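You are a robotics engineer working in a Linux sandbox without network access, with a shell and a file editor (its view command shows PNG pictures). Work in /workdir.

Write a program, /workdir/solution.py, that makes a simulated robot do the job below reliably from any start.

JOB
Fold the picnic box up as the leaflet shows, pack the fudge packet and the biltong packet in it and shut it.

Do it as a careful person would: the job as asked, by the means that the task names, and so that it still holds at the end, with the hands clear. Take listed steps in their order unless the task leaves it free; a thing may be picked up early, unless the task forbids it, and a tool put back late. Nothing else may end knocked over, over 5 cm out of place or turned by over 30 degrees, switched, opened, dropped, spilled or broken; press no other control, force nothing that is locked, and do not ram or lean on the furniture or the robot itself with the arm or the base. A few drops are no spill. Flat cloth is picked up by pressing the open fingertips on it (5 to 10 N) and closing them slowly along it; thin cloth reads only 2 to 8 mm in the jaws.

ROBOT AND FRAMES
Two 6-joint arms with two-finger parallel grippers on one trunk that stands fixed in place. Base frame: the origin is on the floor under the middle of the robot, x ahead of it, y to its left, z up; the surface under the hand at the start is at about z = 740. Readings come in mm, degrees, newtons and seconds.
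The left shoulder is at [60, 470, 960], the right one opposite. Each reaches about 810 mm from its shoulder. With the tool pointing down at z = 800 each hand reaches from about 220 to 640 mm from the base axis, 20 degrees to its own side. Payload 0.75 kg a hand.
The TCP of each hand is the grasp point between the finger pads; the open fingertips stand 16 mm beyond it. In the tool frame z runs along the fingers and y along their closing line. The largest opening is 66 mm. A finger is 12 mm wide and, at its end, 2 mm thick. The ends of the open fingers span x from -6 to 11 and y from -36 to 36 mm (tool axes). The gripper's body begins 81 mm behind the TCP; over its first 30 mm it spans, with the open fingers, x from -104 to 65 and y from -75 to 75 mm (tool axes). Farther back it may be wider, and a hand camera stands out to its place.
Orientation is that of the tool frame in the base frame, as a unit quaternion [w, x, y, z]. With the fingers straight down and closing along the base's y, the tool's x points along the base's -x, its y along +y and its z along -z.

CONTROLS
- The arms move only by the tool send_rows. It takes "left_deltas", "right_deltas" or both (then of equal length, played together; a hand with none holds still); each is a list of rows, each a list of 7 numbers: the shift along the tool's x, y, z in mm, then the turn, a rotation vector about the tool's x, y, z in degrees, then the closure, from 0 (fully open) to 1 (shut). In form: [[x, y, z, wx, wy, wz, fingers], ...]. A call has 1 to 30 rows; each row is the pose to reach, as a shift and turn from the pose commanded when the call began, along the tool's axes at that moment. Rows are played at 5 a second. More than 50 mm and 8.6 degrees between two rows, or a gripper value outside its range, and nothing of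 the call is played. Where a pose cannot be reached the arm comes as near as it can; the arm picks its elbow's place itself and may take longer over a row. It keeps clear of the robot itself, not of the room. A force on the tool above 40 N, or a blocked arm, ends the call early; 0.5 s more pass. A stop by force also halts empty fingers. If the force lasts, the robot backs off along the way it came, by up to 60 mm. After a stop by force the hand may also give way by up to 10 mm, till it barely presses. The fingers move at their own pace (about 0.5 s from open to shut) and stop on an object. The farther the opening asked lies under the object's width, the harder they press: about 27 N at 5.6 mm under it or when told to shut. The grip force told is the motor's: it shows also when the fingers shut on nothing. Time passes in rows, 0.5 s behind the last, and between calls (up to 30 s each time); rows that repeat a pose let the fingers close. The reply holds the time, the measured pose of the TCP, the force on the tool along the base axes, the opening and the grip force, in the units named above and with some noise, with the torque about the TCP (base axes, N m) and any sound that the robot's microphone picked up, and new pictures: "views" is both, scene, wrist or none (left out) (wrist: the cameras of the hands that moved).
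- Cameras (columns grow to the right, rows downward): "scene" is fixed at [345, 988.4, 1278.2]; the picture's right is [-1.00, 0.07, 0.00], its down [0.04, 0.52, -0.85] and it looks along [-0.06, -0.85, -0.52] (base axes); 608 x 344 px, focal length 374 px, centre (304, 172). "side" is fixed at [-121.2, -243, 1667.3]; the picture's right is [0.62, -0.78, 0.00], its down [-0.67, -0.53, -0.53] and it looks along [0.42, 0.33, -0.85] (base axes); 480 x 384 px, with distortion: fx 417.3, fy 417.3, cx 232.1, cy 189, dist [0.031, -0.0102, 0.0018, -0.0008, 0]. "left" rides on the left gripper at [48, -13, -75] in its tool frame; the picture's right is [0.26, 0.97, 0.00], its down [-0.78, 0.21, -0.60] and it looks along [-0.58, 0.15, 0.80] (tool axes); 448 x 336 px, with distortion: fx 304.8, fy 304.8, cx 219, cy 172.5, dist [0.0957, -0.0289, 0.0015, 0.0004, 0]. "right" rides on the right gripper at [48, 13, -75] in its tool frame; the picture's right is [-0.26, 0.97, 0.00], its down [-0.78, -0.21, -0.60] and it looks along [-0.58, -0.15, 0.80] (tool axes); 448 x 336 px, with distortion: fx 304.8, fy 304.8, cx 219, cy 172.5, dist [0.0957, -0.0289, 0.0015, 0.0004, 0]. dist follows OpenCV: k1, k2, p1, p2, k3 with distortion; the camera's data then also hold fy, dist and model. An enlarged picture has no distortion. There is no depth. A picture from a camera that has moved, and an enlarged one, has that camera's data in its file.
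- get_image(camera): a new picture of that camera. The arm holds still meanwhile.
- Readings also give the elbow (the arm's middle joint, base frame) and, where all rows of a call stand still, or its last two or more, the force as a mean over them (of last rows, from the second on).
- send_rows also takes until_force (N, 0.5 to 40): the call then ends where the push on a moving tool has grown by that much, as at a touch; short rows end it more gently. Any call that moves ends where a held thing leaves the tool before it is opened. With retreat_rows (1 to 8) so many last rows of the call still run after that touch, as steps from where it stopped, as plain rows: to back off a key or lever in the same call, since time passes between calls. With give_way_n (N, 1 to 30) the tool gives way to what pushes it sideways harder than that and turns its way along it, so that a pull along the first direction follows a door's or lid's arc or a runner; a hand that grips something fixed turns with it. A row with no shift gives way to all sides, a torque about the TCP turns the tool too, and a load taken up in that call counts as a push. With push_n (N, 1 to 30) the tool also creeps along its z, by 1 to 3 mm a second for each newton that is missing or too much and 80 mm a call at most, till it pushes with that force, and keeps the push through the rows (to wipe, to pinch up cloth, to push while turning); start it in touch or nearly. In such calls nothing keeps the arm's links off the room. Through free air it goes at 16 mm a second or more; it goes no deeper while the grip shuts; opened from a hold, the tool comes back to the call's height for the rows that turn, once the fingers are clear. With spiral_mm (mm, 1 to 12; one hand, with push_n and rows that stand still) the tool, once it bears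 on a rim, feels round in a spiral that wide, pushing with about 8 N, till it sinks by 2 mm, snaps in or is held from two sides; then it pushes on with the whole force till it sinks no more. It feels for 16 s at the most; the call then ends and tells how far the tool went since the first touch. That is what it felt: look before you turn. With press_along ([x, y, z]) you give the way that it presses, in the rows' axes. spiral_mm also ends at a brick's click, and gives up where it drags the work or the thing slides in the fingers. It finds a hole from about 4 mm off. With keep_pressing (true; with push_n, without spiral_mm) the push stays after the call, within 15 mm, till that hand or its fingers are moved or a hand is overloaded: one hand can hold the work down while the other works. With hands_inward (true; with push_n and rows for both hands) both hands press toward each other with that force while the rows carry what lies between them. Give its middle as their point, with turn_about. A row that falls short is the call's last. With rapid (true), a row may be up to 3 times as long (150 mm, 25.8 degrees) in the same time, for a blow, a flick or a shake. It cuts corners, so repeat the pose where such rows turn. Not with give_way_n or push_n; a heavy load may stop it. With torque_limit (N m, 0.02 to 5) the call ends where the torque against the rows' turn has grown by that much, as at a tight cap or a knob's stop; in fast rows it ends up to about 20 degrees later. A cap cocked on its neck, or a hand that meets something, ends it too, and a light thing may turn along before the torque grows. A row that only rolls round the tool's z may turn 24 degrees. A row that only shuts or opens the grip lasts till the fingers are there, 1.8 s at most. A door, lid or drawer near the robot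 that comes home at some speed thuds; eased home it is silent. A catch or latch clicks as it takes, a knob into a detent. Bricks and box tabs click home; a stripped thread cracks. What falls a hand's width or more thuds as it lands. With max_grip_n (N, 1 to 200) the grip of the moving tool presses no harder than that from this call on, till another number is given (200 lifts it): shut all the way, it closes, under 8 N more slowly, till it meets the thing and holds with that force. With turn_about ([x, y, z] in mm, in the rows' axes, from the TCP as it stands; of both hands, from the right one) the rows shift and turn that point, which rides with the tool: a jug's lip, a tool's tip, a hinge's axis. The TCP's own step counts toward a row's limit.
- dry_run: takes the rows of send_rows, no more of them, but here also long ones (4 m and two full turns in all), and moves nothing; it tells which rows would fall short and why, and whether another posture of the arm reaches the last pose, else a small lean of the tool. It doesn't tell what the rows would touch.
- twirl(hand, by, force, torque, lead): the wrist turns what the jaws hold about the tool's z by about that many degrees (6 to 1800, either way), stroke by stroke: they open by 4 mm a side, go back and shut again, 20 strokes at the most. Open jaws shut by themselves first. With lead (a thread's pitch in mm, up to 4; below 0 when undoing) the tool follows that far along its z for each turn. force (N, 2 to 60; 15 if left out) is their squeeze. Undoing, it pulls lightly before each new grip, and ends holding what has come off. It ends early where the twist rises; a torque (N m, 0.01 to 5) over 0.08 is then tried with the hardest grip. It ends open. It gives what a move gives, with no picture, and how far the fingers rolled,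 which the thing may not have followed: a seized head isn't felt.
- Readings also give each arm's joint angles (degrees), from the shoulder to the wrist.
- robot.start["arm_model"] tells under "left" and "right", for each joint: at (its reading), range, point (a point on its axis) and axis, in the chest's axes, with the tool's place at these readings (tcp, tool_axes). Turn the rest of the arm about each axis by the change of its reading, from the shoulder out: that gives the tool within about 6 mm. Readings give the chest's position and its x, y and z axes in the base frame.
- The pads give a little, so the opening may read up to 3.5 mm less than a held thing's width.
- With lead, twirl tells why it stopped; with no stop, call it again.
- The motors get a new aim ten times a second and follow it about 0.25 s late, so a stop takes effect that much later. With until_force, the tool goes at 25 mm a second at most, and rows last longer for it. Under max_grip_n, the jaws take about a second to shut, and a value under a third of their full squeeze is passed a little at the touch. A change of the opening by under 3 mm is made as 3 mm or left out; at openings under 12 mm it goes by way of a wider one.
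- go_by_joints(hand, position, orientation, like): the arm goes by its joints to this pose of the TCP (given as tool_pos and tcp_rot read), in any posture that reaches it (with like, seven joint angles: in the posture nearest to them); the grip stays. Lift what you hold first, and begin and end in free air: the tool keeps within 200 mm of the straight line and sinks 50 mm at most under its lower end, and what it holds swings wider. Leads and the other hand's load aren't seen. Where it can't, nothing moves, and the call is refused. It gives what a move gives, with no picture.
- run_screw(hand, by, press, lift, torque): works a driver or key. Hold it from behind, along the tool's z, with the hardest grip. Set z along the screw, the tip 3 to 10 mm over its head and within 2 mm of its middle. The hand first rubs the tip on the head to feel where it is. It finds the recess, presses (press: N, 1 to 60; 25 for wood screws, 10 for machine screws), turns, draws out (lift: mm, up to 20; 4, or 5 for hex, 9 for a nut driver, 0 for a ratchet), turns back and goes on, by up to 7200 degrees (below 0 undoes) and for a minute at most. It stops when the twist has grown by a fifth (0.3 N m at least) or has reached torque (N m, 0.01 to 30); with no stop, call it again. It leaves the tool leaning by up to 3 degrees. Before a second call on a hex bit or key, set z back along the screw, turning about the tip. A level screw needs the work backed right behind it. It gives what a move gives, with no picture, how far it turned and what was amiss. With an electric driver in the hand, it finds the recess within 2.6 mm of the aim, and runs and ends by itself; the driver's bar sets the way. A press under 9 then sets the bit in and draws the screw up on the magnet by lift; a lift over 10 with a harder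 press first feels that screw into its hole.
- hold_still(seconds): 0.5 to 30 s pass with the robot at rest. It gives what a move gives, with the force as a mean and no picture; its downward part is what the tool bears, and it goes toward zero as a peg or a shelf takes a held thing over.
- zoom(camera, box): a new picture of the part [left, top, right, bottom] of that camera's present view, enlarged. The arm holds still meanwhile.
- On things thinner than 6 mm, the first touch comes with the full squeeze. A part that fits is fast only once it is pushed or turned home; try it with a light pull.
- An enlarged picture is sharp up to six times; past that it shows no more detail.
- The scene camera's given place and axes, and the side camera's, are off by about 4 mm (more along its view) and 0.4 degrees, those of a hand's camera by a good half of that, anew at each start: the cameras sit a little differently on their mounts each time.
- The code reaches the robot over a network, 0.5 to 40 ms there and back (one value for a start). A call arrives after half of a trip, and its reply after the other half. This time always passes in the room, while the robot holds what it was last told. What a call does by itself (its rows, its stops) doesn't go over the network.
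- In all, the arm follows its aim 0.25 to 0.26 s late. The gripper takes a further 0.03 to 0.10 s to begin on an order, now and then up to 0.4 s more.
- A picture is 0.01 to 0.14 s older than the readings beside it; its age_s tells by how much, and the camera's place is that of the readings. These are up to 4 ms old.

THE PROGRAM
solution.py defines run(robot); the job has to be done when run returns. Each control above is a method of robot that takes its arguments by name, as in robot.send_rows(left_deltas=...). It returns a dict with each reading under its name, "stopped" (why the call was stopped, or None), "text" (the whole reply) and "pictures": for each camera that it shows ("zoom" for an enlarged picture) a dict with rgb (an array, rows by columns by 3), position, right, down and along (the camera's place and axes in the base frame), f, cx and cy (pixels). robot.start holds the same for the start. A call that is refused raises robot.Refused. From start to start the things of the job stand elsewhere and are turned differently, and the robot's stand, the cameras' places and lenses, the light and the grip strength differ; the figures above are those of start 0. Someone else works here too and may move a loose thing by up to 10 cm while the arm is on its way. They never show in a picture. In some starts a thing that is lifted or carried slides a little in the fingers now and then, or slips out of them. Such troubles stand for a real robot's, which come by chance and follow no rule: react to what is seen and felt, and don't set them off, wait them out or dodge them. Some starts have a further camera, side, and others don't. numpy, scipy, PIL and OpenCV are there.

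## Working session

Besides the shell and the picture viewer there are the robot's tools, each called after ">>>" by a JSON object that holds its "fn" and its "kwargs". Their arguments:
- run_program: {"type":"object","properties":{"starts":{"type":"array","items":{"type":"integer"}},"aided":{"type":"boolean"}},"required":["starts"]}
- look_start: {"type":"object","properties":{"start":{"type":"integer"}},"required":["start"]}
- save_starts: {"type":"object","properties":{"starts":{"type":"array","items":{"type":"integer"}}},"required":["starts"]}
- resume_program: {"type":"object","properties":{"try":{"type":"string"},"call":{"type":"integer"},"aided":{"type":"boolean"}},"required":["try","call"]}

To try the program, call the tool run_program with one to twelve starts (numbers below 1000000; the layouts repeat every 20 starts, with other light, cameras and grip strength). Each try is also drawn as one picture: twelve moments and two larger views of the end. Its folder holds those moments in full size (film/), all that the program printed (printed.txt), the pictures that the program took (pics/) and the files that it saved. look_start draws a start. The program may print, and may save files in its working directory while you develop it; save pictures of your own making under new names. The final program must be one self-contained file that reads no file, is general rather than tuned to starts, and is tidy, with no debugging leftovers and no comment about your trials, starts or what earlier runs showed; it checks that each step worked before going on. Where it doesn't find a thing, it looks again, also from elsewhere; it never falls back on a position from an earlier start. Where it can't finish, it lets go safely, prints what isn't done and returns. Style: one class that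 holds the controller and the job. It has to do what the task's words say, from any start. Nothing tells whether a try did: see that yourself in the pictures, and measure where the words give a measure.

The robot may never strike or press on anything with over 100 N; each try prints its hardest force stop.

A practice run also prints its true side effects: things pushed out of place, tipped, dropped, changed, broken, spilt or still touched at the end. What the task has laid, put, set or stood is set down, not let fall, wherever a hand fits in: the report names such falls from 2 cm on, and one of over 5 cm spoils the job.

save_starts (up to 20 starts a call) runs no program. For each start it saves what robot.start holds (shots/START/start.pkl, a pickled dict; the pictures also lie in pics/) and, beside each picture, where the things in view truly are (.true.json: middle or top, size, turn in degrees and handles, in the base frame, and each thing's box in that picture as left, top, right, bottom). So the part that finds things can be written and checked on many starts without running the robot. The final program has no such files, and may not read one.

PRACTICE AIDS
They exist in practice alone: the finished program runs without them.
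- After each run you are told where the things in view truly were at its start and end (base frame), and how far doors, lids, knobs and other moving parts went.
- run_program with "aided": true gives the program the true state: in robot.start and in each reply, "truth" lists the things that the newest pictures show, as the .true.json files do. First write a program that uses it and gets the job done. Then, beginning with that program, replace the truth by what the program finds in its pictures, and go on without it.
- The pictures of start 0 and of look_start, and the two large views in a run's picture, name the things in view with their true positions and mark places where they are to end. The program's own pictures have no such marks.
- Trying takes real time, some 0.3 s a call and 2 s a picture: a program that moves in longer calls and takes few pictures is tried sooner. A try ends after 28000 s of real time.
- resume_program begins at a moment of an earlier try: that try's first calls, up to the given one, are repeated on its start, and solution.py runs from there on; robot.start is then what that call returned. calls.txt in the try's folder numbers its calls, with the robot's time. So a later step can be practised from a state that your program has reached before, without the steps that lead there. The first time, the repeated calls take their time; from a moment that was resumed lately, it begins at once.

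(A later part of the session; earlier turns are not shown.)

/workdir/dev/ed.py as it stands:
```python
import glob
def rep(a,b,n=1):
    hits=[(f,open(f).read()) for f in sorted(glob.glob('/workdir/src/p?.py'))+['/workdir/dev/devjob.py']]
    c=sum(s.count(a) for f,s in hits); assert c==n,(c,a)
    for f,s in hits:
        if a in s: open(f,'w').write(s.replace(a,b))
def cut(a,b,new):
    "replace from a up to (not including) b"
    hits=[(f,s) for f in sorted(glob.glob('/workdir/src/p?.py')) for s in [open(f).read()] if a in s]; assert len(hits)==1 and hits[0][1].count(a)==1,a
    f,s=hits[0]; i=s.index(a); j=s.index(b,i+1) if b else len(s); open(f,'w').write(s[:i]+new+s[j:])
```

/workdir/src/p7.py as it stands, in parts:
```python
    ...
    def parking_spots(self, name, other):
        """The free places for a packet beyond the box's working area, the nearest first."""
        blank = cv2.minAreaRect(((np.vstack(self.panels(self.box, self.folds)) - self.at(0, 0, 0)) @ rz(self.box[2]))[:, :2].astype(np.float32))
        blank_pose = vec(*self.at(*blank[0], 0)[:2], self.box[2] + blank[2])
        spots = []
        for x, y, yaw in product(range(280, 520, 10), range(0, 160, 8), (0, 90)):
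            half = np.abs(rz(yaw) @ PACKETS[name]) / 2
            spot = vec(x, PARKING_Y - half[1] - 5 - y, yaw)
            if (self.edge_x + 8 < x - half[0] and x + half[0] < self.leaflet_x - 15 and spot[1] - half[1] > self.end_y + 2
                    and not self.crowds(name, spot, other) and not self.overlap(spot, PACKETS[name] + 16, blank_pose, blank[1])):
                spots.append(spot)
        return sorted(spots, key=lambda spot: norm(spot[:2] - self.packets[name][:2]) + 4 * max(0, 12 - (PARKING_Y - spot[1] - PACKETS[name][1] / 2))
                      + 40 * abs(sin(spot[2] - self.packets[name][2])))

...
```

```bash
cd /workdir; cut -c1-230 /tmp/l/b.txt | head -30; python3 - <<'E'
import sys; sys.path.insert(0,'/workdir/dev')
from ed import *
rep('spot[1] - half[1] > self.end_y + 2','spot[1] - half[1] > self.end_y - 6')
E
timeout 560 dev/l2 a2 '' resume a 10 ; grep -v "missing\|engaged\|released" /tmp/l/a2.txt | cut -c1-230 | head -120
```

```text
[8] t=23 calibrate [0.2 0.7 0.8 1.1 0.6 0.5 1.1 1.1 0.2 1.0] [317.3 197.7 -5.8]
calibrated True gauge [-2.1 0.9 0.2] L [0.3 0.0 0.3 0.2 -1.0 0.9 5.9 2.1 0.6 0.6 1.7 -0.1 0.3 -0.0 -0.0] R [-0.4 -0.8 0.5 -4.7 -0.6 -2.2 6.1 -2.1 1.8 0.8 -0.2 -0.2 -0.0 0.0 -0.0]
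[8] t=23 packet biltong [351.0 -193.9 -80.0] 26087.4 ERR [0.1 0.3 0.8] z 751.0 tilt 0
[8] t=23 packet fudge [228.0 -143.0 84.0] 19103.0 ERR [0.3 0.7 -0.2] z 751.0 tilt 0
table 475.0 111.0 -348.0
[8] t=23 real=12 STEP clear the working area |  [0.0 0.0 0.0]
[9] t=26 packet biltong [350.5 -193.0 -80.2] 6882.4 ERR [-0.4 1.2 0.5] z 751.0 tilt 0
[10] t=28 packet fudge [228.0 -143.3 84.0] 6061.6 ERR [0.3 0.4 -0.2] z 751.0 tilt 0
[13] t=31 packet biltong [350.7 -194.8 -80.2] 6004.1 ERR [-0.2 -0.6 0.5] z 751.0 tilt 0
[16] t=35 gripped R + [96.5 -380.3 5.9] - [48.3 -393.7 5.9] err [-0.3 0.2 -0.1] F [-1.6 -0.6 8.1] gap 50.0 gf 5.5 |  [0.0 0.0 0.0]
      moved biltong packet [351.3, -195.2, 751.0] 99.5 -> [351.8, -194.8, 781.6] 99.6 tilt 0
      moved biltong packet [351.8, -194.8, 781.6] 99.6 -> [350.9, -255.6, 781.6] 89.8 tilt 0
[18] t=38 carried R + [103.1 -444.5 36.2] - [53.4 -449.6 36.2] err [0.1 0.1 0.2] F [8.3 8.8 -8.2] gap 50.0 gf 5.5 |  [0.0 0.0 0.0]
      moved biltong packet [350.9, -255.6, 781.6] 89.8 -> [350.2, -256.2, 751.0] 89.8 tilt 0
[19] t=39 set down R + [102.7 -445.2 5.7] - [52.9 -450.2 5.8] err [-0.3 -0.6 0.7] F [-2.1 -1.0 11.4] gap 50.0 gf 5.5 |  [0.0 0.0 0.0]
[22] t=45 packet biltong [349.3 -254.1 90.0] 6953.5 ERR [-0.2 1.3 -0.0] z 751.0 tilt 0
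[23] t=46 packet fudge [228.0 -143.3 84.0] 6059.5 ERR [0.3 0.4 -0.2] z 751.0 tilt 0
[23] t=46 TROUBLE there is no room to put a packet aside |  [0.0 0.0 0.0]
[30] t=53 packet biltong [349.3 -253.6 90.0] 7203.6 ERR [-0.2 1.8 -0.0] z 751.0 tilt 0
[31] t=55 packet fudge [228.0 -143.3 84.0] 6060.3 ERR [0.3 0.4 -0.2] z 751.0 tilt 0
[31] t=55 TROUBLE there is no room to put a packet aside |  [0.0 0.0 0.0]
[38] t=62 packet biltong [349.3 -253.6 90.0] 7169.3 ERR [-0.2 1.8 -0.0] z 751.0 tilt 0
[39] t=63 packet fudge [228.0 -143.3 84.0] 6061.2 ERR [0.3 0.4 -0.2] z 751.0 tilt 0
[39] t=63 TROUBLE there is no room to put a packet aside |  [0.0 0.0 0.0]
[46] t=71 packet biltong [349.3 -253.6 90.0] 7176.9 ERR [-0.2 1.8 -0.0] z 751.0 tilt 0
[47] t=72 packet fudge [228.0 -143.3 84.0] 6058.7 ERR [0.3 0.4 -0.2] z 751.0 tilt 0
[47] t=72 TROUBLE there is no room to put a packet aside |  [0.0 0.0 0.0]
[54] t=79 packet biltong [349.3 -253.6 90.0] 7175.5 ERR [-0.2 1.8 -0.0] z 751.0 tilt 0
[55] t=81 packet fudge [228.0 -143.3 84.0] 6067.0 ERR [0.3 0.4 -0.2] z 751.0 tilt 0
[55] t=81 TROUBLE there is no room to put a packet aside |  [0.0 0.0 0.0]
Stopped: the left arm does not reach that far. Not done: lift the lid off the table, pack the biltong packet, pack the fudge packet, shut the lid.
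The hands could not be lifted clear: force 52
      moved picnic box [392.0, 74.1, 741.4] 1.0 -> [375.0, 124.0, 741.4] 8.0 tilt 0
      moved fudge packet [301.5, -252.0, 751.0] -89.9 -> [304.0, -193.0, 751.0] -94.0 tilt 0
[150] t=315 real=0 STEP roll the front wall over the ears |  [-16.8 49.8 7.0]
      moved picnic box [375.0, 124.0, 741.4] 8.0 -> [392.0, 74.1, 741.4] 1.0 tilt 0
      moved fudge packet [304.0, -193.0, 751.0] -94.0 -> [301.5, -252.0, 751.0] -89.9 tilt 0
[151] t=317 fit 0 ([390.5 73.9 0.8] 178 0.0 [0.2 0.3 0.1])
[151] look ok [390.5 73.9 0.8] err [0.0 -0.2 0.0]  | true fs:88 ns:88 fbe:87 nbe:87 ffe:87 nfe:87
[151] t=317 station [390.5 73.9 0.8] -100.0 [318.0 42.0 0.0] 13.3 | fs:88 ns:88 fbe:87 nbe:87 ffe:87 nfe:87 [-0.0 0.2 -0.0]
      moved picnic box [392.0, 74.1, 741.4] 1.0 -> [324.3, 42.7, 741.4] 0.0 tilt 0
[162] t=335 fit 0 ([321.2 42.7 0.0] 98 0.0 [0.2 0.4 0.1])
[162] look ok [321.2 42.7 0.0] err [0.1 -0.2 0.0]  | true fs:88 ns:88 fbe:87 nbe:87 ffe:87 nfe:87
[170] t=351 stroke 0 40 7 R + [-5.4 -120.4 89.0] - [-5.0 -168.5 75.0] err [-3.6 10.9 3.3] F [2.1 1.1 -7.8] gap 50.0 gf 0 | fs:88 ns:88 fbe:87 nbe:87 ffe:87 nfe:87 fw:8 [0.3 1.9 0.3]
[174] t=358 stroke 0 40 9 R + [-5.4 -123.6 88.6] - [-5.2 -171.7 74.9] err [-2.6 8.6 3.2] F [2.1 1.3 -6.6] gap 50.0 gf 0 | fs:88 ns:88 fbe:87 nbe:87 ffe:87 nfe:87 fw:16 [0.6 2.9 0.6]
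[177] t=366 fit 0 ([322.0 45.2 0.7] 106 0.0 [0.2 0.5 0.1])
[177] look ok [322.0 45.2 0.7] err [0.2 -0.7 0.0]  | true fs:88 ns:88 fbe:87 nbe:87 ffe:87 nfe:87 fw:14
[184] t=382 scooped R + [0.8 -84.3 118.6] - [0.9 -119.7 83.2] err [0.3 0.8 0.4] F [-7.9 -10.1 6.8] gap 50.1 gf 0.4 | fs:88 ns:88 fbe:87 nbe:87 ffe:88 nfe:88 fw:69 wt:4 iw:3 [-0.7 1.0 0.0]
[187] t=388 fit 0 ([321.4 46.0 0.8] 104 0.0 [0.2 0.6 0.1])
[187] look ok [321.4 46.0 0.8] err [0.1 -0.3 0.0] iw:-3 | true fs:88 ns:88 fbe:87 nbe:87 ffe:87 nfe:87 fw:30
[194] t=404 up R + [-0.0 -96.4 93.4] - [-0.0 -131.7 58.0] err [-0.2 1.0 0.4] F [-7.6 -9.0 7.5] gap 50.0 gf 0 | fs:88 ns:88 fbe:87 nbe:87 ffe:89 nfe:89 fw:85 wt:4 iw:3 [-0.2 1.3 -0.0]
[195] t=405 roll R + [1.9 -59.0 82.5] - [1.7 -102.9 45.3] err [1.5 1.2 1.9] F [-7.0 -9.5 9.0] gap 57.5 gf 0.1 | fs:88 ns:88 fbe:87 nbe:87 ffe:90 nfe:90 fw:90 wt:41 iw:9 [-0.2 1.5 -0.0]
[196] t=406 roll R + [1.8 -47.4 56.3] - [1.5 -98.4 27.1] err [1.3 0.7 0.7] F [-6.9 -10.6 9.2] gap 58.8 gf 0.5 | fs:89 ns:89 fbe:87 nbe:87 ffe:90 nfe:90 fw:90 wt:80 iw:10 [-0.2 1.5 -0.0]
[197] t=408 roll R + [2.0 -50.3 33.8] - [1.9 -92.4 20.2] err [1.7 3.8 2.9] F [-6.8 -11.1 9.9] gap 44.2 gf 0.9 | fs:90 ns:90 fbe:87 nbe:87 ffe:90 nfe:90 fw:91 wt:99 iw:22 [-0.2 1.6 -0.0]
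[198] t=409 roll R + [2.3 -64.8 19.4] - [2.3 -92.3 18.6] err [2.0 3.2 2.2] F [-6.5 -14.4 6.3] gap 27.5 gf 2.4 | fs:90 ns:90 fbe:87 nbe:87 ffe:90 nfe:90 fw:90 wt:96 iw:56 [-0.3 1.7 -0.0]
[200] heard click, click
[200] t=412 pinch R + [3.1 -83.2 17.4] - [3.1 -92.5 17.3] err [0.7 1.7 0.9] F [6.5 9.8 -9.5] gap 9.3 gf 8.5 | fs:89 ns:89 fbe:87 nbe:87 ffe:90 nfe:90 fw:89 wt:90 iw:91 [-1.4 1.8 -0.7]
[204] t=419 fit 0 ([320.3 47.5 0.3] 131 0.0 [0.3 0.3 0.2])
[204] look ok [320.3 47.5 0.3] err [0.3 -0.4 0.1] ns:-4 ffe:-6 fw:4 wt:-8 iw:8 | true fs:89 ns:89 fbe:87 nbe:87 ffe:90 nfe:90 fw:89 wt:90 iw:90
[204] t=419 real=28 STEP fold the back wall and the flap | fs:89 ns:89 fbe:87 nbe:87 ffe:90 nfe:90 fw:89 wt:90 iw:90 [-0.3 0.4 -0.1]
[205] t=421 fit 0 ([320.0 47.6 0.1] 150 0.0 [0.5 0.3 0.1])
[205] look ok [320.0 47.6 0.1] err [-0.0 -0.3 0.0] ns:-5 ffe:-7 nfe:-6 wt:-7 iw:8 | true fs:89 ns:89 fbe:87 nbe:87 ffe:90 nfe:90 fw:89 wt:90 iw:90
[205] t=421 station [320.0 47.6 0.1] 12.2 [330.0 18.0 0.0] 15.4 | fs:89 ns:89 fbe:87 nbe:87 ffe:90 nfe:90 fw:89 wt:90 iw:90 [0.0 0.3 -0.0]
      moved picnic box [320.0, 48.5, 741.5] 0.7 -> [332.3, 17.8, 742.0] 0.3 tilt 0
[213] t=435 fit 0 ([330.6 18.1 0.1] 166 0.0 [0.5 0.3 0.1])
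[213] look ok [330.6 18.1 0.1] err [-0.1 0.2 0.0] ns:-4 ffe:-7 nfe:-7 wt:-7 iw:8 | true fs:89 ns:89 fbe:87 nbe:87 ffe:90 nfe:90 fw:89 wt:90 iw:90
[213] t=435 station [330.6 18.1 0.1] 15.4 [330.0 18.0 0.0] 15.4 | fs:89 ns:89 fbe:87 nbe:87 ffe:90 nfe:90 fw:89 wt:90 iw:90 [0.1 -0.2 -0.0]
[223] t=450 fit 0 ([330.2 18.5 -0.2] 166 0.0 [0.5 0.3 0.1])
[223] look ok [330.2 18.5 -0.2] err [-0.3 0.3 -0.0] ns:-4 ffe:-7 nfe:-7 wt:-7 iw:8 | true fs:89 ns:89 fbe:87 nbe:87 ffe:90 nfe:90 fw:89 wt:90 iw:90
[223] t=450 station [330.2 18.5 -0.2] 15.6 [330.0 18.0 0.0] 15.4 | fs:89 ns:89 fbe:87 nbe:87 ffe:90 nfe:90 fw:89 wt:90 iw:90 [0.3 -0.3 0.0]
[233] t=465 fit 0 ([330.2 18.2 0.1] 165 0.0 [0.5 0.3 0.1])
[233] look ok [330.2 18.2 0.1] err [-0.3 0.2 -0.0] ns:-4 ffe:-7 nfe:-7 wt:-6 iw:8 | true fs:89 ns:89 fbe:87 nbe:87 ffe:90 nfe:90 fw:89 wt:90 iw:90
[233] t=465 station [330.2 18.2 0.1] 15.4 [330.0 18.0 0.0] 15.4 | fs:89 ns:89 fbe:87 nbe:87 ffe:90 nfe:90 fw:89 wt:90 iw:90 [0.3 -0.2 0.0]
[243] t=480 fit 0 ([330.0 18.2 0.1] 163 0.0 [0.5 0.3 0.1])
[243] look ok [330.0 18.2 0.1] err [-0.1 0.3 -0.0] ns:-3 ffe:-7 nfe:-7 wt:-6 iw:8 | true fs:89 ns:89 fbe:87 nbe:87 ffe:90 nfe:90 fw:89 wt:90 iw:90
[251] t=496 stroke 0 40 4 L + [1.7 310.7 142.2] - [1.5 262.3 155.5] err [2.7 -3.2 2.5] F [6.5 1.4 -7.5] gap 50.2 gf 0.9 | fs:89 ns:89 fbe:87 nbe:87 ffe:90 nfe:90 fw:89 wt:90 iw:90 bw:3 l:36 fl:3 [0.5 -2.2 -0.1]
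[255] t=507 flap gripped L + [1.5 302.8 111.0] - [1.5 301.7 112.5] err [0.6 0.0 -0.2] F [-2.7 -1.5 10.9] gap 1.8 gf 8.5 | fs:89 ns:89 fbe:87 nbe:87 ffe:90 nfe:90 fw:89 wt:90 iw:90 bw:5 l:28 fl:5 [0.9 -3.0 0.3]
[257] t=511 back up L + [2.1 94.6 244.7] - [2.1 92.4 244.7] err [1.5 1.0 0.9] F [-8.3 12.7 -2.7] gap 2.2 gf 10.8 | fs:89 ns:89 fbe:88 nbe:88 ffe:90 nfe:90 fw:89 wt:90 iw:90 bw:71 l:24 fl:-5 [-1.9 -0.7 -0.8]
[259] t=517 flap L + [1.9 298.3 56.5] - [1.9 296.7 54.5] err [0.4 -3.4 0.8] F [-5.2 6.1 8.6] gap 2.5 gf 11.6 | fs:89 ns:89 fbe:87 nbe:87 ffe:90 nfe:90 fw:89 wt:90 iw:90 bw:4 l:9 fl:129 [-2.3 0.3 -0.2]
[264] t=526 fit 0 ([327.4 21.5 0.2] 162 0.0 [0.5 0.5 0.1])
[264] look ok [327.4 21.5 0.2] err [-0.2 0.7 0.0] ns:-3 ffe:-8 nfe:-7 wt:-6 iw:8 | true fs:89 ns:89 fbe:87 nbe:87 ffe:90 nfe:90 fw:89 wt:90 iw:90 bw:18 l:8 fl:66
[264] t=526 real=58 STEP clear the working area | fs:89 ns:89 fbe:87 nbe:87 ffe:90 nfe:90 fw:89 wt:90 iw:90 bw:18 l:8 fl:66 [0.2 -0.7 -0.0]
[265] t=530 packet biltong [421.3 -258.2 -3.3] 7722.5 ERR [0.1 -0.1 -0.1] z 751.0 tilt 0
[266] t=531 packet fudge [298.8 -251.9 90.0] 6128.7 ERR [-0.0 -0.3 0.1] z 751.0 tilt 0
[266] t=531 real=59 STEP fold the far wing | fs:89 ns:89 fbe:87 nbe:87 ffe:90 nfe:90 fw:89 wt:90 iw:90 bw:18 l:8 fl:66 [-0.0 1.4 0.2]
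[267] t=535 fit 0 ([327.2 25.4 0.6] 159 0.0 [0.5 0.5 0.1])
[267] look ok [327.2 25.4 0.6] err [-0.1 0.9 0.0] ns:-3 ffe:-8 nfe:-8 wt:-5 iw:8 fl:3 | true fs:89 ns:89 fbe:87 nbe:87 ffe:90 nfe:90 fw:89 wt:90 iw:90 bw:18 l:8 fl:66
[267] t=535 station [327.2 25.4 0.6] -100.0 [310.0 -82.0 0.0] 11.5 | fs:89 ns:89 fbe:87 nbe:87 ffe:90 nfe:90 fw:89 wt:90 iw:90 bw:18 l:8 fl:66 [0.1 -0.9 -0.0]
      moved picnic box [327.9, 26.0, 741.5] 1.2 -> [313.2, -82.7, 742.2] 0.3 tilt 1
[275] t=552 fit 0 ([311.1 -78.5 0.1] 144 0.0 [0.6 0.6 0.1])
[275] look ok [311.1 -78.5 0.1] err [-0.1 0.9 -0.1] ns:-3 ffe:-8 nfe:-8 wt:-5 iw:8 fl:3 | true fs:89 ns:89 fbe:87 nbe:87 ffe:90 nfe:90 fw:89 wt:90 iw:90 bw:18 l:8 fl:66
      moved picnic box [313.3, -77.8, 741.4] 0.4 -> [313.4, -74.6, 760.5] 0.3 tilt 12
[285] t=569 stroke 0 40 9 L + [66.6 241.0 32.5] - [116.9 240.9 28.9] err [-0.1 0.6 -0.1] F [14.1 -8.5 -6.3] gap 50.4 gf 1.7 | fs:89 ns:89 fbe:87 nbe:87 ffe:90 nfe:90 fw:89 wt:90 iw:90 bw:12 fwg:39 fl:66 [1.2 4.3 0.2]
[289] t=575 stroke 12 60 5 L + [49.5 241.1 33.1] - [99.5 240.9 28.9] err [-5.5 0.6 -1.4] F [12.6 -7.0 -6.0] gap 50.2 gf 1.2 | fs:89 ns:89 fbe:87 nbe:87 ffe:90 nfe:90 fw:89 wt:90 iw:90 bw:12 fwg:68 fl:66 [1.9 4.2 0.3]
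[290] t=578 high 0.7 7.0 | fs:89 ns:89 fbe:87 nbe:87 ffe:90 nfe:90 fw:89 wt:90 iw:90 bw:12 fwg:162 fl:66 [2.2 4.1 0.3]
[291] t=582 over L + [29.3 241.0 13.6] - [47.4 240.9 12.2] err [-2.1 0.2 -2.3] F [1.4 1.7 11.4] gap 18.2 gf 0.7 | fs:89 ns:89 fbe:87 nbe:87 ffe:90 nfe:90 fw:89 wt:90 iw:90 bw:12 fwg:164 fl:66 [2.5 4.0 0.4]
      moved picnic box [316.2, -75.0, 760.6] 0.7 -> [316.4, -76.3, 741.4] 1.1 tilt 0
[295] t=590 fit 0 ([315.0 -74.6 0.9] 156 0.0 [0.6 0.6 0.1])
[295] look ok [315.0 -74.6 0.9] err [0.7 1.0 0.0] fbe:-3 ffe:-8 nfe:-8 wt:-5 iw:8 l:3 fl:4 | true fs:89 ns:89 fbe:87 nbe:87 ffe:90 nfe:90 fw:89 wt:90 iw:90 bw:12 l:2 fwg:89 fl:66
      moved picnic box [316.2, -75.0, 741.4] 1.2 -> [316.3, -72.3, 760.2] 1.2 tilt 12
[303] t=605 high 0.1 7.0 | fs:89 ns:89 fbe:87 nbe:87 ffe:90 nfe:90 fw:89 wt:90 iw:90 bw:12 fwg:164 fl:66 [0.3 2.6 0.2]
[304] t=609 over L + [28.5 241.7 13.3] - [46.6 241.5 11.9] err [-4.0 -0.8 -2.6] F [0.8 1.5 11.2] gap 18.1 gf 0.6 | fs:89 ns:89 fbe:87 nbe:87 ffe:90 nfe:90 fw:89 wt:90 iw:90 bw:12 fwg:165 fl:66 [0.8 2.5 0.3]
      moved picnic box [318.4, -72.5, 760.2] 1.4 -> [318.6, -74.0, 741.4] 1.6 tilt 0
[308] t=617 fit 0 ([317.2 -72.2 1.3] 159 0.0 [0.6 0.6 0.1])
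[308] look ok [317.2 -72.2 1.3] err [0.7 1.0 -0.0] fbe:-3 ffe:-8 nfe:-8 wt:-4 iw:8 l:3 fl:4 | true fs:89 ns:89 fbe:87 nbe:87 ffe:90 nfe:90 fw:89 wt:90 iw:90 bw:12 l:2 fwg:95 fl:66
[308] t=617 real=80 STEP fold the near wing | fs:89 ns:89 fbe:87 nbe:87 ffe:90 nfe:90 fw:89 wt:90 iw:90 bw:12 l:2 fwg:95 fl:66 [-0.7 -1.0 0.0]
[308] t=617 station [317.2 -72.2 1.3] -51.2 [375.0 -82.0 -1.0] 4.7 | fs:89 ns:89 fbe:87 nbe:87 ffe:90 nfe:90 fw:89 wt:90 iw:90 bw:12 l:2 fwg:95 fl:66 [-0.7 -1.0 0.0]
      moved picnic box [317.3, -71.4, 741.5] 2.0 -> [376.7, -82.0, 742.1] -0.5 tilt 0
[316] t=632 fit 0 ([374.4 -80.1 -0.6] 259 0.0 [0.4 0.4 0.1])
[316] look ok [374.4 -80.1 -0.6] err [-0.1 0.8 0.0] fbe:-3 ffe:-8 nfe:-8 wt:-4 iw:8 fwg:-3 fl:4 | true fs:89 ns:89 fbe:87 nbe:87 ffe:90 nfe:90 fw:89 wt:90 iw:90 bw:12 l:2 fwg:95 fl:66
[316] t=632 station [374.4 -80.1 -0.6] 2.4 [375.0 -82.0 -1.0] 4.7 | fs:89 ns:89 fbe:87 nbe:87 ffe:90 nfe:90 fw:89 wt:90 iw:90 bw:12 l:2 fwg:95 fl:66 [0.1 -0.8 -0.0]
      moved picnic box [376.4, -80.2, 741.4] -0.2 -> [376.2, -77.4, 759.8] -0.3 tilt 12
[326] t=650 stroke 0 40 9 L + [-108.4 239.7 31.1] - [-46.5 240.8 34.9] err [9.4 -1.8 2.1] F [0.2 -1.9 -8.8] gap 62.0 gf 0.0 | fs:89 ns:89 fbe:87 nbe:87 ffe:90 nfe:90 fw:89 wt:90 iw:90 bw:12 fwg:95 nwg:9 fl:66 [-1.2 2.6 -0.4]
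      moved picnic box [375.2, -77.4, 759.9] -0.8 -> [368.3, -80.8, 759.9] -3.2 tilt 12
[330] t=656 stroke 0 40 9 L + [-112.2 239.8 31.1] - [-50.4 243.2 34.7] err [8.5 -0.3 2.2] F [0.7 -2.3 -8.0] gap 62.0 gf 0 | fs:89 ns:89 fbe:87 nbe:87 ffe:90 nfe:90 fw:89 wt:90 iw:90 bw:12 fwg:95 nwg:20 fl:66 [-8.2 -0.6 -2.8]
      moved picnic box [368.3, -80.8, 759.9] -3.2 -> [360.6, -82.0, 759.9] -4.6 tilt 12
      moved picnic box [355.2, -82.6, 759.9] -5.6 -> [349.2, -85.2, 759.9] -8.3 tilt 12
      moved picnic box [349.2, -85.2, 759.9] -8.3 -> [338.5, -86.7, 760.0] -11.6 tilt 12
[334] t=662 stroke 0 40 11 L + [-114.8 233.8 31.0] - [-54.3 246.7 34.9] err [11.7 2.1 2.1] F [1.4 -0.8 -8.8] gap 62.0 gf 0.0 | fs:89 ns:89 fbe:87 nbe:87 ffe:90 nfe:90 fw:89 wt:90 iw:90 bw:12 fwg:95 nwg:23 fl:66 [-38.0 -6.4 -11.2]
      moved picnic box [338.5, -86.7, 760.0] -11.6 -> [330.7, -86.8, 759.9] -13.0 tilt 12
      moved picnic box [320.8, -86.9, 759.9] -15.5 -> [311.2, -86.5, 759.9] -17.8 tilt 12
[338] t=668 stroke 0 40 7 L + [-113.1 228.8 31.1] - [-54.4 248.4 34.9] err [11.9 4.1 2.1] F [0.8 -1.7 -8.8] gap 62.0 gf 0 | fs:89 ns:89 fbe:86 nbe:87 ffe:90 nfe:90 fw:89 wt:90 iw:90 bw:12 fwg:95 nwg:23 fl:66 [-65.3 -6.1 -17.4]
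      moved picnic box [311.2, -86.5, 759.9] -17.8 -> [303.5, -85.9, 760.1] -19.4 tilt 12
[339] t=670 TROUBLE the near wing slips off the finger | fs:90 ns:89 fbe:82 nbe:87 ffe:90 nfe:90 fw:89 wt:90 iw:90 bw:12 fwg:95 nwg:23 fl:66 [-73.0 -5.4 -19.0]
      moved picnic box [295.7, -84.6, 762.7] -21.0 -> [290.9, -82.9, 766.5] -22.1 tilt 16
      moved picnic box [290.9, -82.9, 766.5] -22.1 -> [290.5, -84.6, 760.5] -21.9 tilt 12
      moved picnic box [290.5, -84.4, 760.9] -22.0 -> [289.9, -86.0, 752.5] -22.1 tilt 7
[347] t=680 fit 0 ([375.1 -81.2 0.4] 43 9819.0 [1.5 1.0 0.4])
[347] t=680 fit 24 ([343.9 -84.0 -7.2] 47 6372.0 [2.4 1.2 0.7])
[347] t=680 fit 180 ([287.7 -85.3 -22.4] 264 0.0 [0.3 0.6 0.1])
[347] look ok [287.7 -85.3 -22.4] err [-0.1 0.3 -0.1] fbe:5 ffe:-8 nfe:-8 wt:-4 iw:8 bw:-6 fwg:-3 fl:4 | true fs:89 ns:89 fbe:79 nbe:87 ffe:90 nfe:90 fw:89 wt:90 iw:90 bw:13 l:2 fwg:95 nwg:21 fl:66
[347] t=680 station [287.7 -85.3 -22.4] -37.2 [375.0 -82.0 -1.0] 4.7 | fs:89 ns:89 fbe:79 nbe:87 ffe:90 nfe:90 fw:89 wt:90 iw:90 bw:13 l:2 fwg:95 nwg:21 fl:66 [0.1 -0.3 0.1]
      moved picnic box [289.8, -86.0, 752.5] -22.1 -> [288.6, -86.2, 761.1] -21.7 tilt 1
      moved picnic box [288.6, -86.2, 761.1] -21.7 -> [377.1, -83.6, 761.7] -0.7 tilt 1
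      moved picnic box [379.0, -82.7, 763.2] -1.3 -> [378.7, -86.8, 741.4] -1.2 tilt 0
[356] t=696 fit 0 ([376.5 -85.7 -1.4] 254 0.0 [0.4 0.4 0.1])
[356] look ok [376.5 -85.7 -1.4] err [0.0 0.6 0.0] fbe:4 ffe:-8 nfe:-8 wt:-4 iw:8 fwg:-3 fl:4 | true fs:89 ns:89 fbe:79 nbe:87 ffe:90 nfe:90 fw:89 wt:90 iw:90 bw:8 l:3 fwg:95 nwg:21 fl:66
      moved picnic box [378.6, -86.0, 741.4] -1.2 -> [374.0, -86.2, 753.5] -1.6 tilt 8
      moved picnic box [374.0, -86.2, 753.5] -1.6 -> [362.9, -88.3, 753.5] -3.1 tilt 8
      moved picnic box [350.6, -91.9, 753.5] -6.8 -> [341.2, -94.9, 753.6] -11.0 tilt 8
[366] t=713 stroke 20.7 60 5 L + [-103.0 241.8 31.9] - [-41.9 252.9 35.3] err [7.8 2.2 1.7] F [-1.4 -1.8 -7.9] gap 62.2 gf 1.1 | fs:89 ns:89 fbe:79 nbe:87 ffe:90 nfe:90 fw:89 wt:90 iw:90 bw:8 fwg:95 nwg:64 fl:66 [-37.5 -9.0 -9.8]
      moved picnic box [341.2, -94.9, 753.6] -11.0 -> [329.3, -93.9, 753.7] -14.4 tilt 8
[367] t=715 high 3.0 7.0 | fs:89 ns:89 fbe:79 nbe:87 ffe:90 nfe:90 fw:89 wt:90 iw:90 bw:7 fwg:95 nwg:150 fl:66 [-49.4 -7.9 -13.2]
[368] t=716 high 0.9 8.5 | fs:89 ns:89 fbe:79 nbe:87 ffe:90 nfe:90 fw:89 wt:90 iw:90 bw:8 fwg:95 nwg:155 fl:66 [-49.9 -7.6 -13.3]
      moved picnic box [328.8, -93.6, 753.6] -14.5 -> [320.8, -91.7, 753.6] -16.1 tilt 8
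[369] t=720 over L + [-55.3 245.5 10.9] - [-37.6 250.1 11.7] err [1.7 -0.2 -1.4] F [-8.4 3.1 12.0] gap 18.3 gf 1.3 | fs:89 ns:89 fbe:79 nbe:87 ffe:90 nfe:90 fw:89 wt:90 iw:90 bw:7 fwg:95 nwg:162 fl:66 [-57.9 -5.7 -14.9]
      moved picnic box [320.8, -91.7, 753.6] -16.1 -> [307.3, -89.7, 753.7] -18.9 tilt 8
      moved picnic box [307.3, -89.7, 753.7] -18.9 -> [294.2, -86.7, 755.2] -21.7 tilt 9
      moved picnic box [294.2, -86.7, 755.2] -21.7 -> [302.0, -86.6, 751.7] -23.8 tilt 6
[373] t=728 fit 0 ([365.8 -87.2 -1.4] 35 8685.0 [2.5 1.8 0.6])
[373] t=728 fit 24 ([349.6 -89.9 -7.9] 31 6156.0 [2.0 1.6 0.6])
[373] t=728 fit 180 ([301.1 -86.1 -23.7] 319 27.0 [0.3 0.7 0.1])
```

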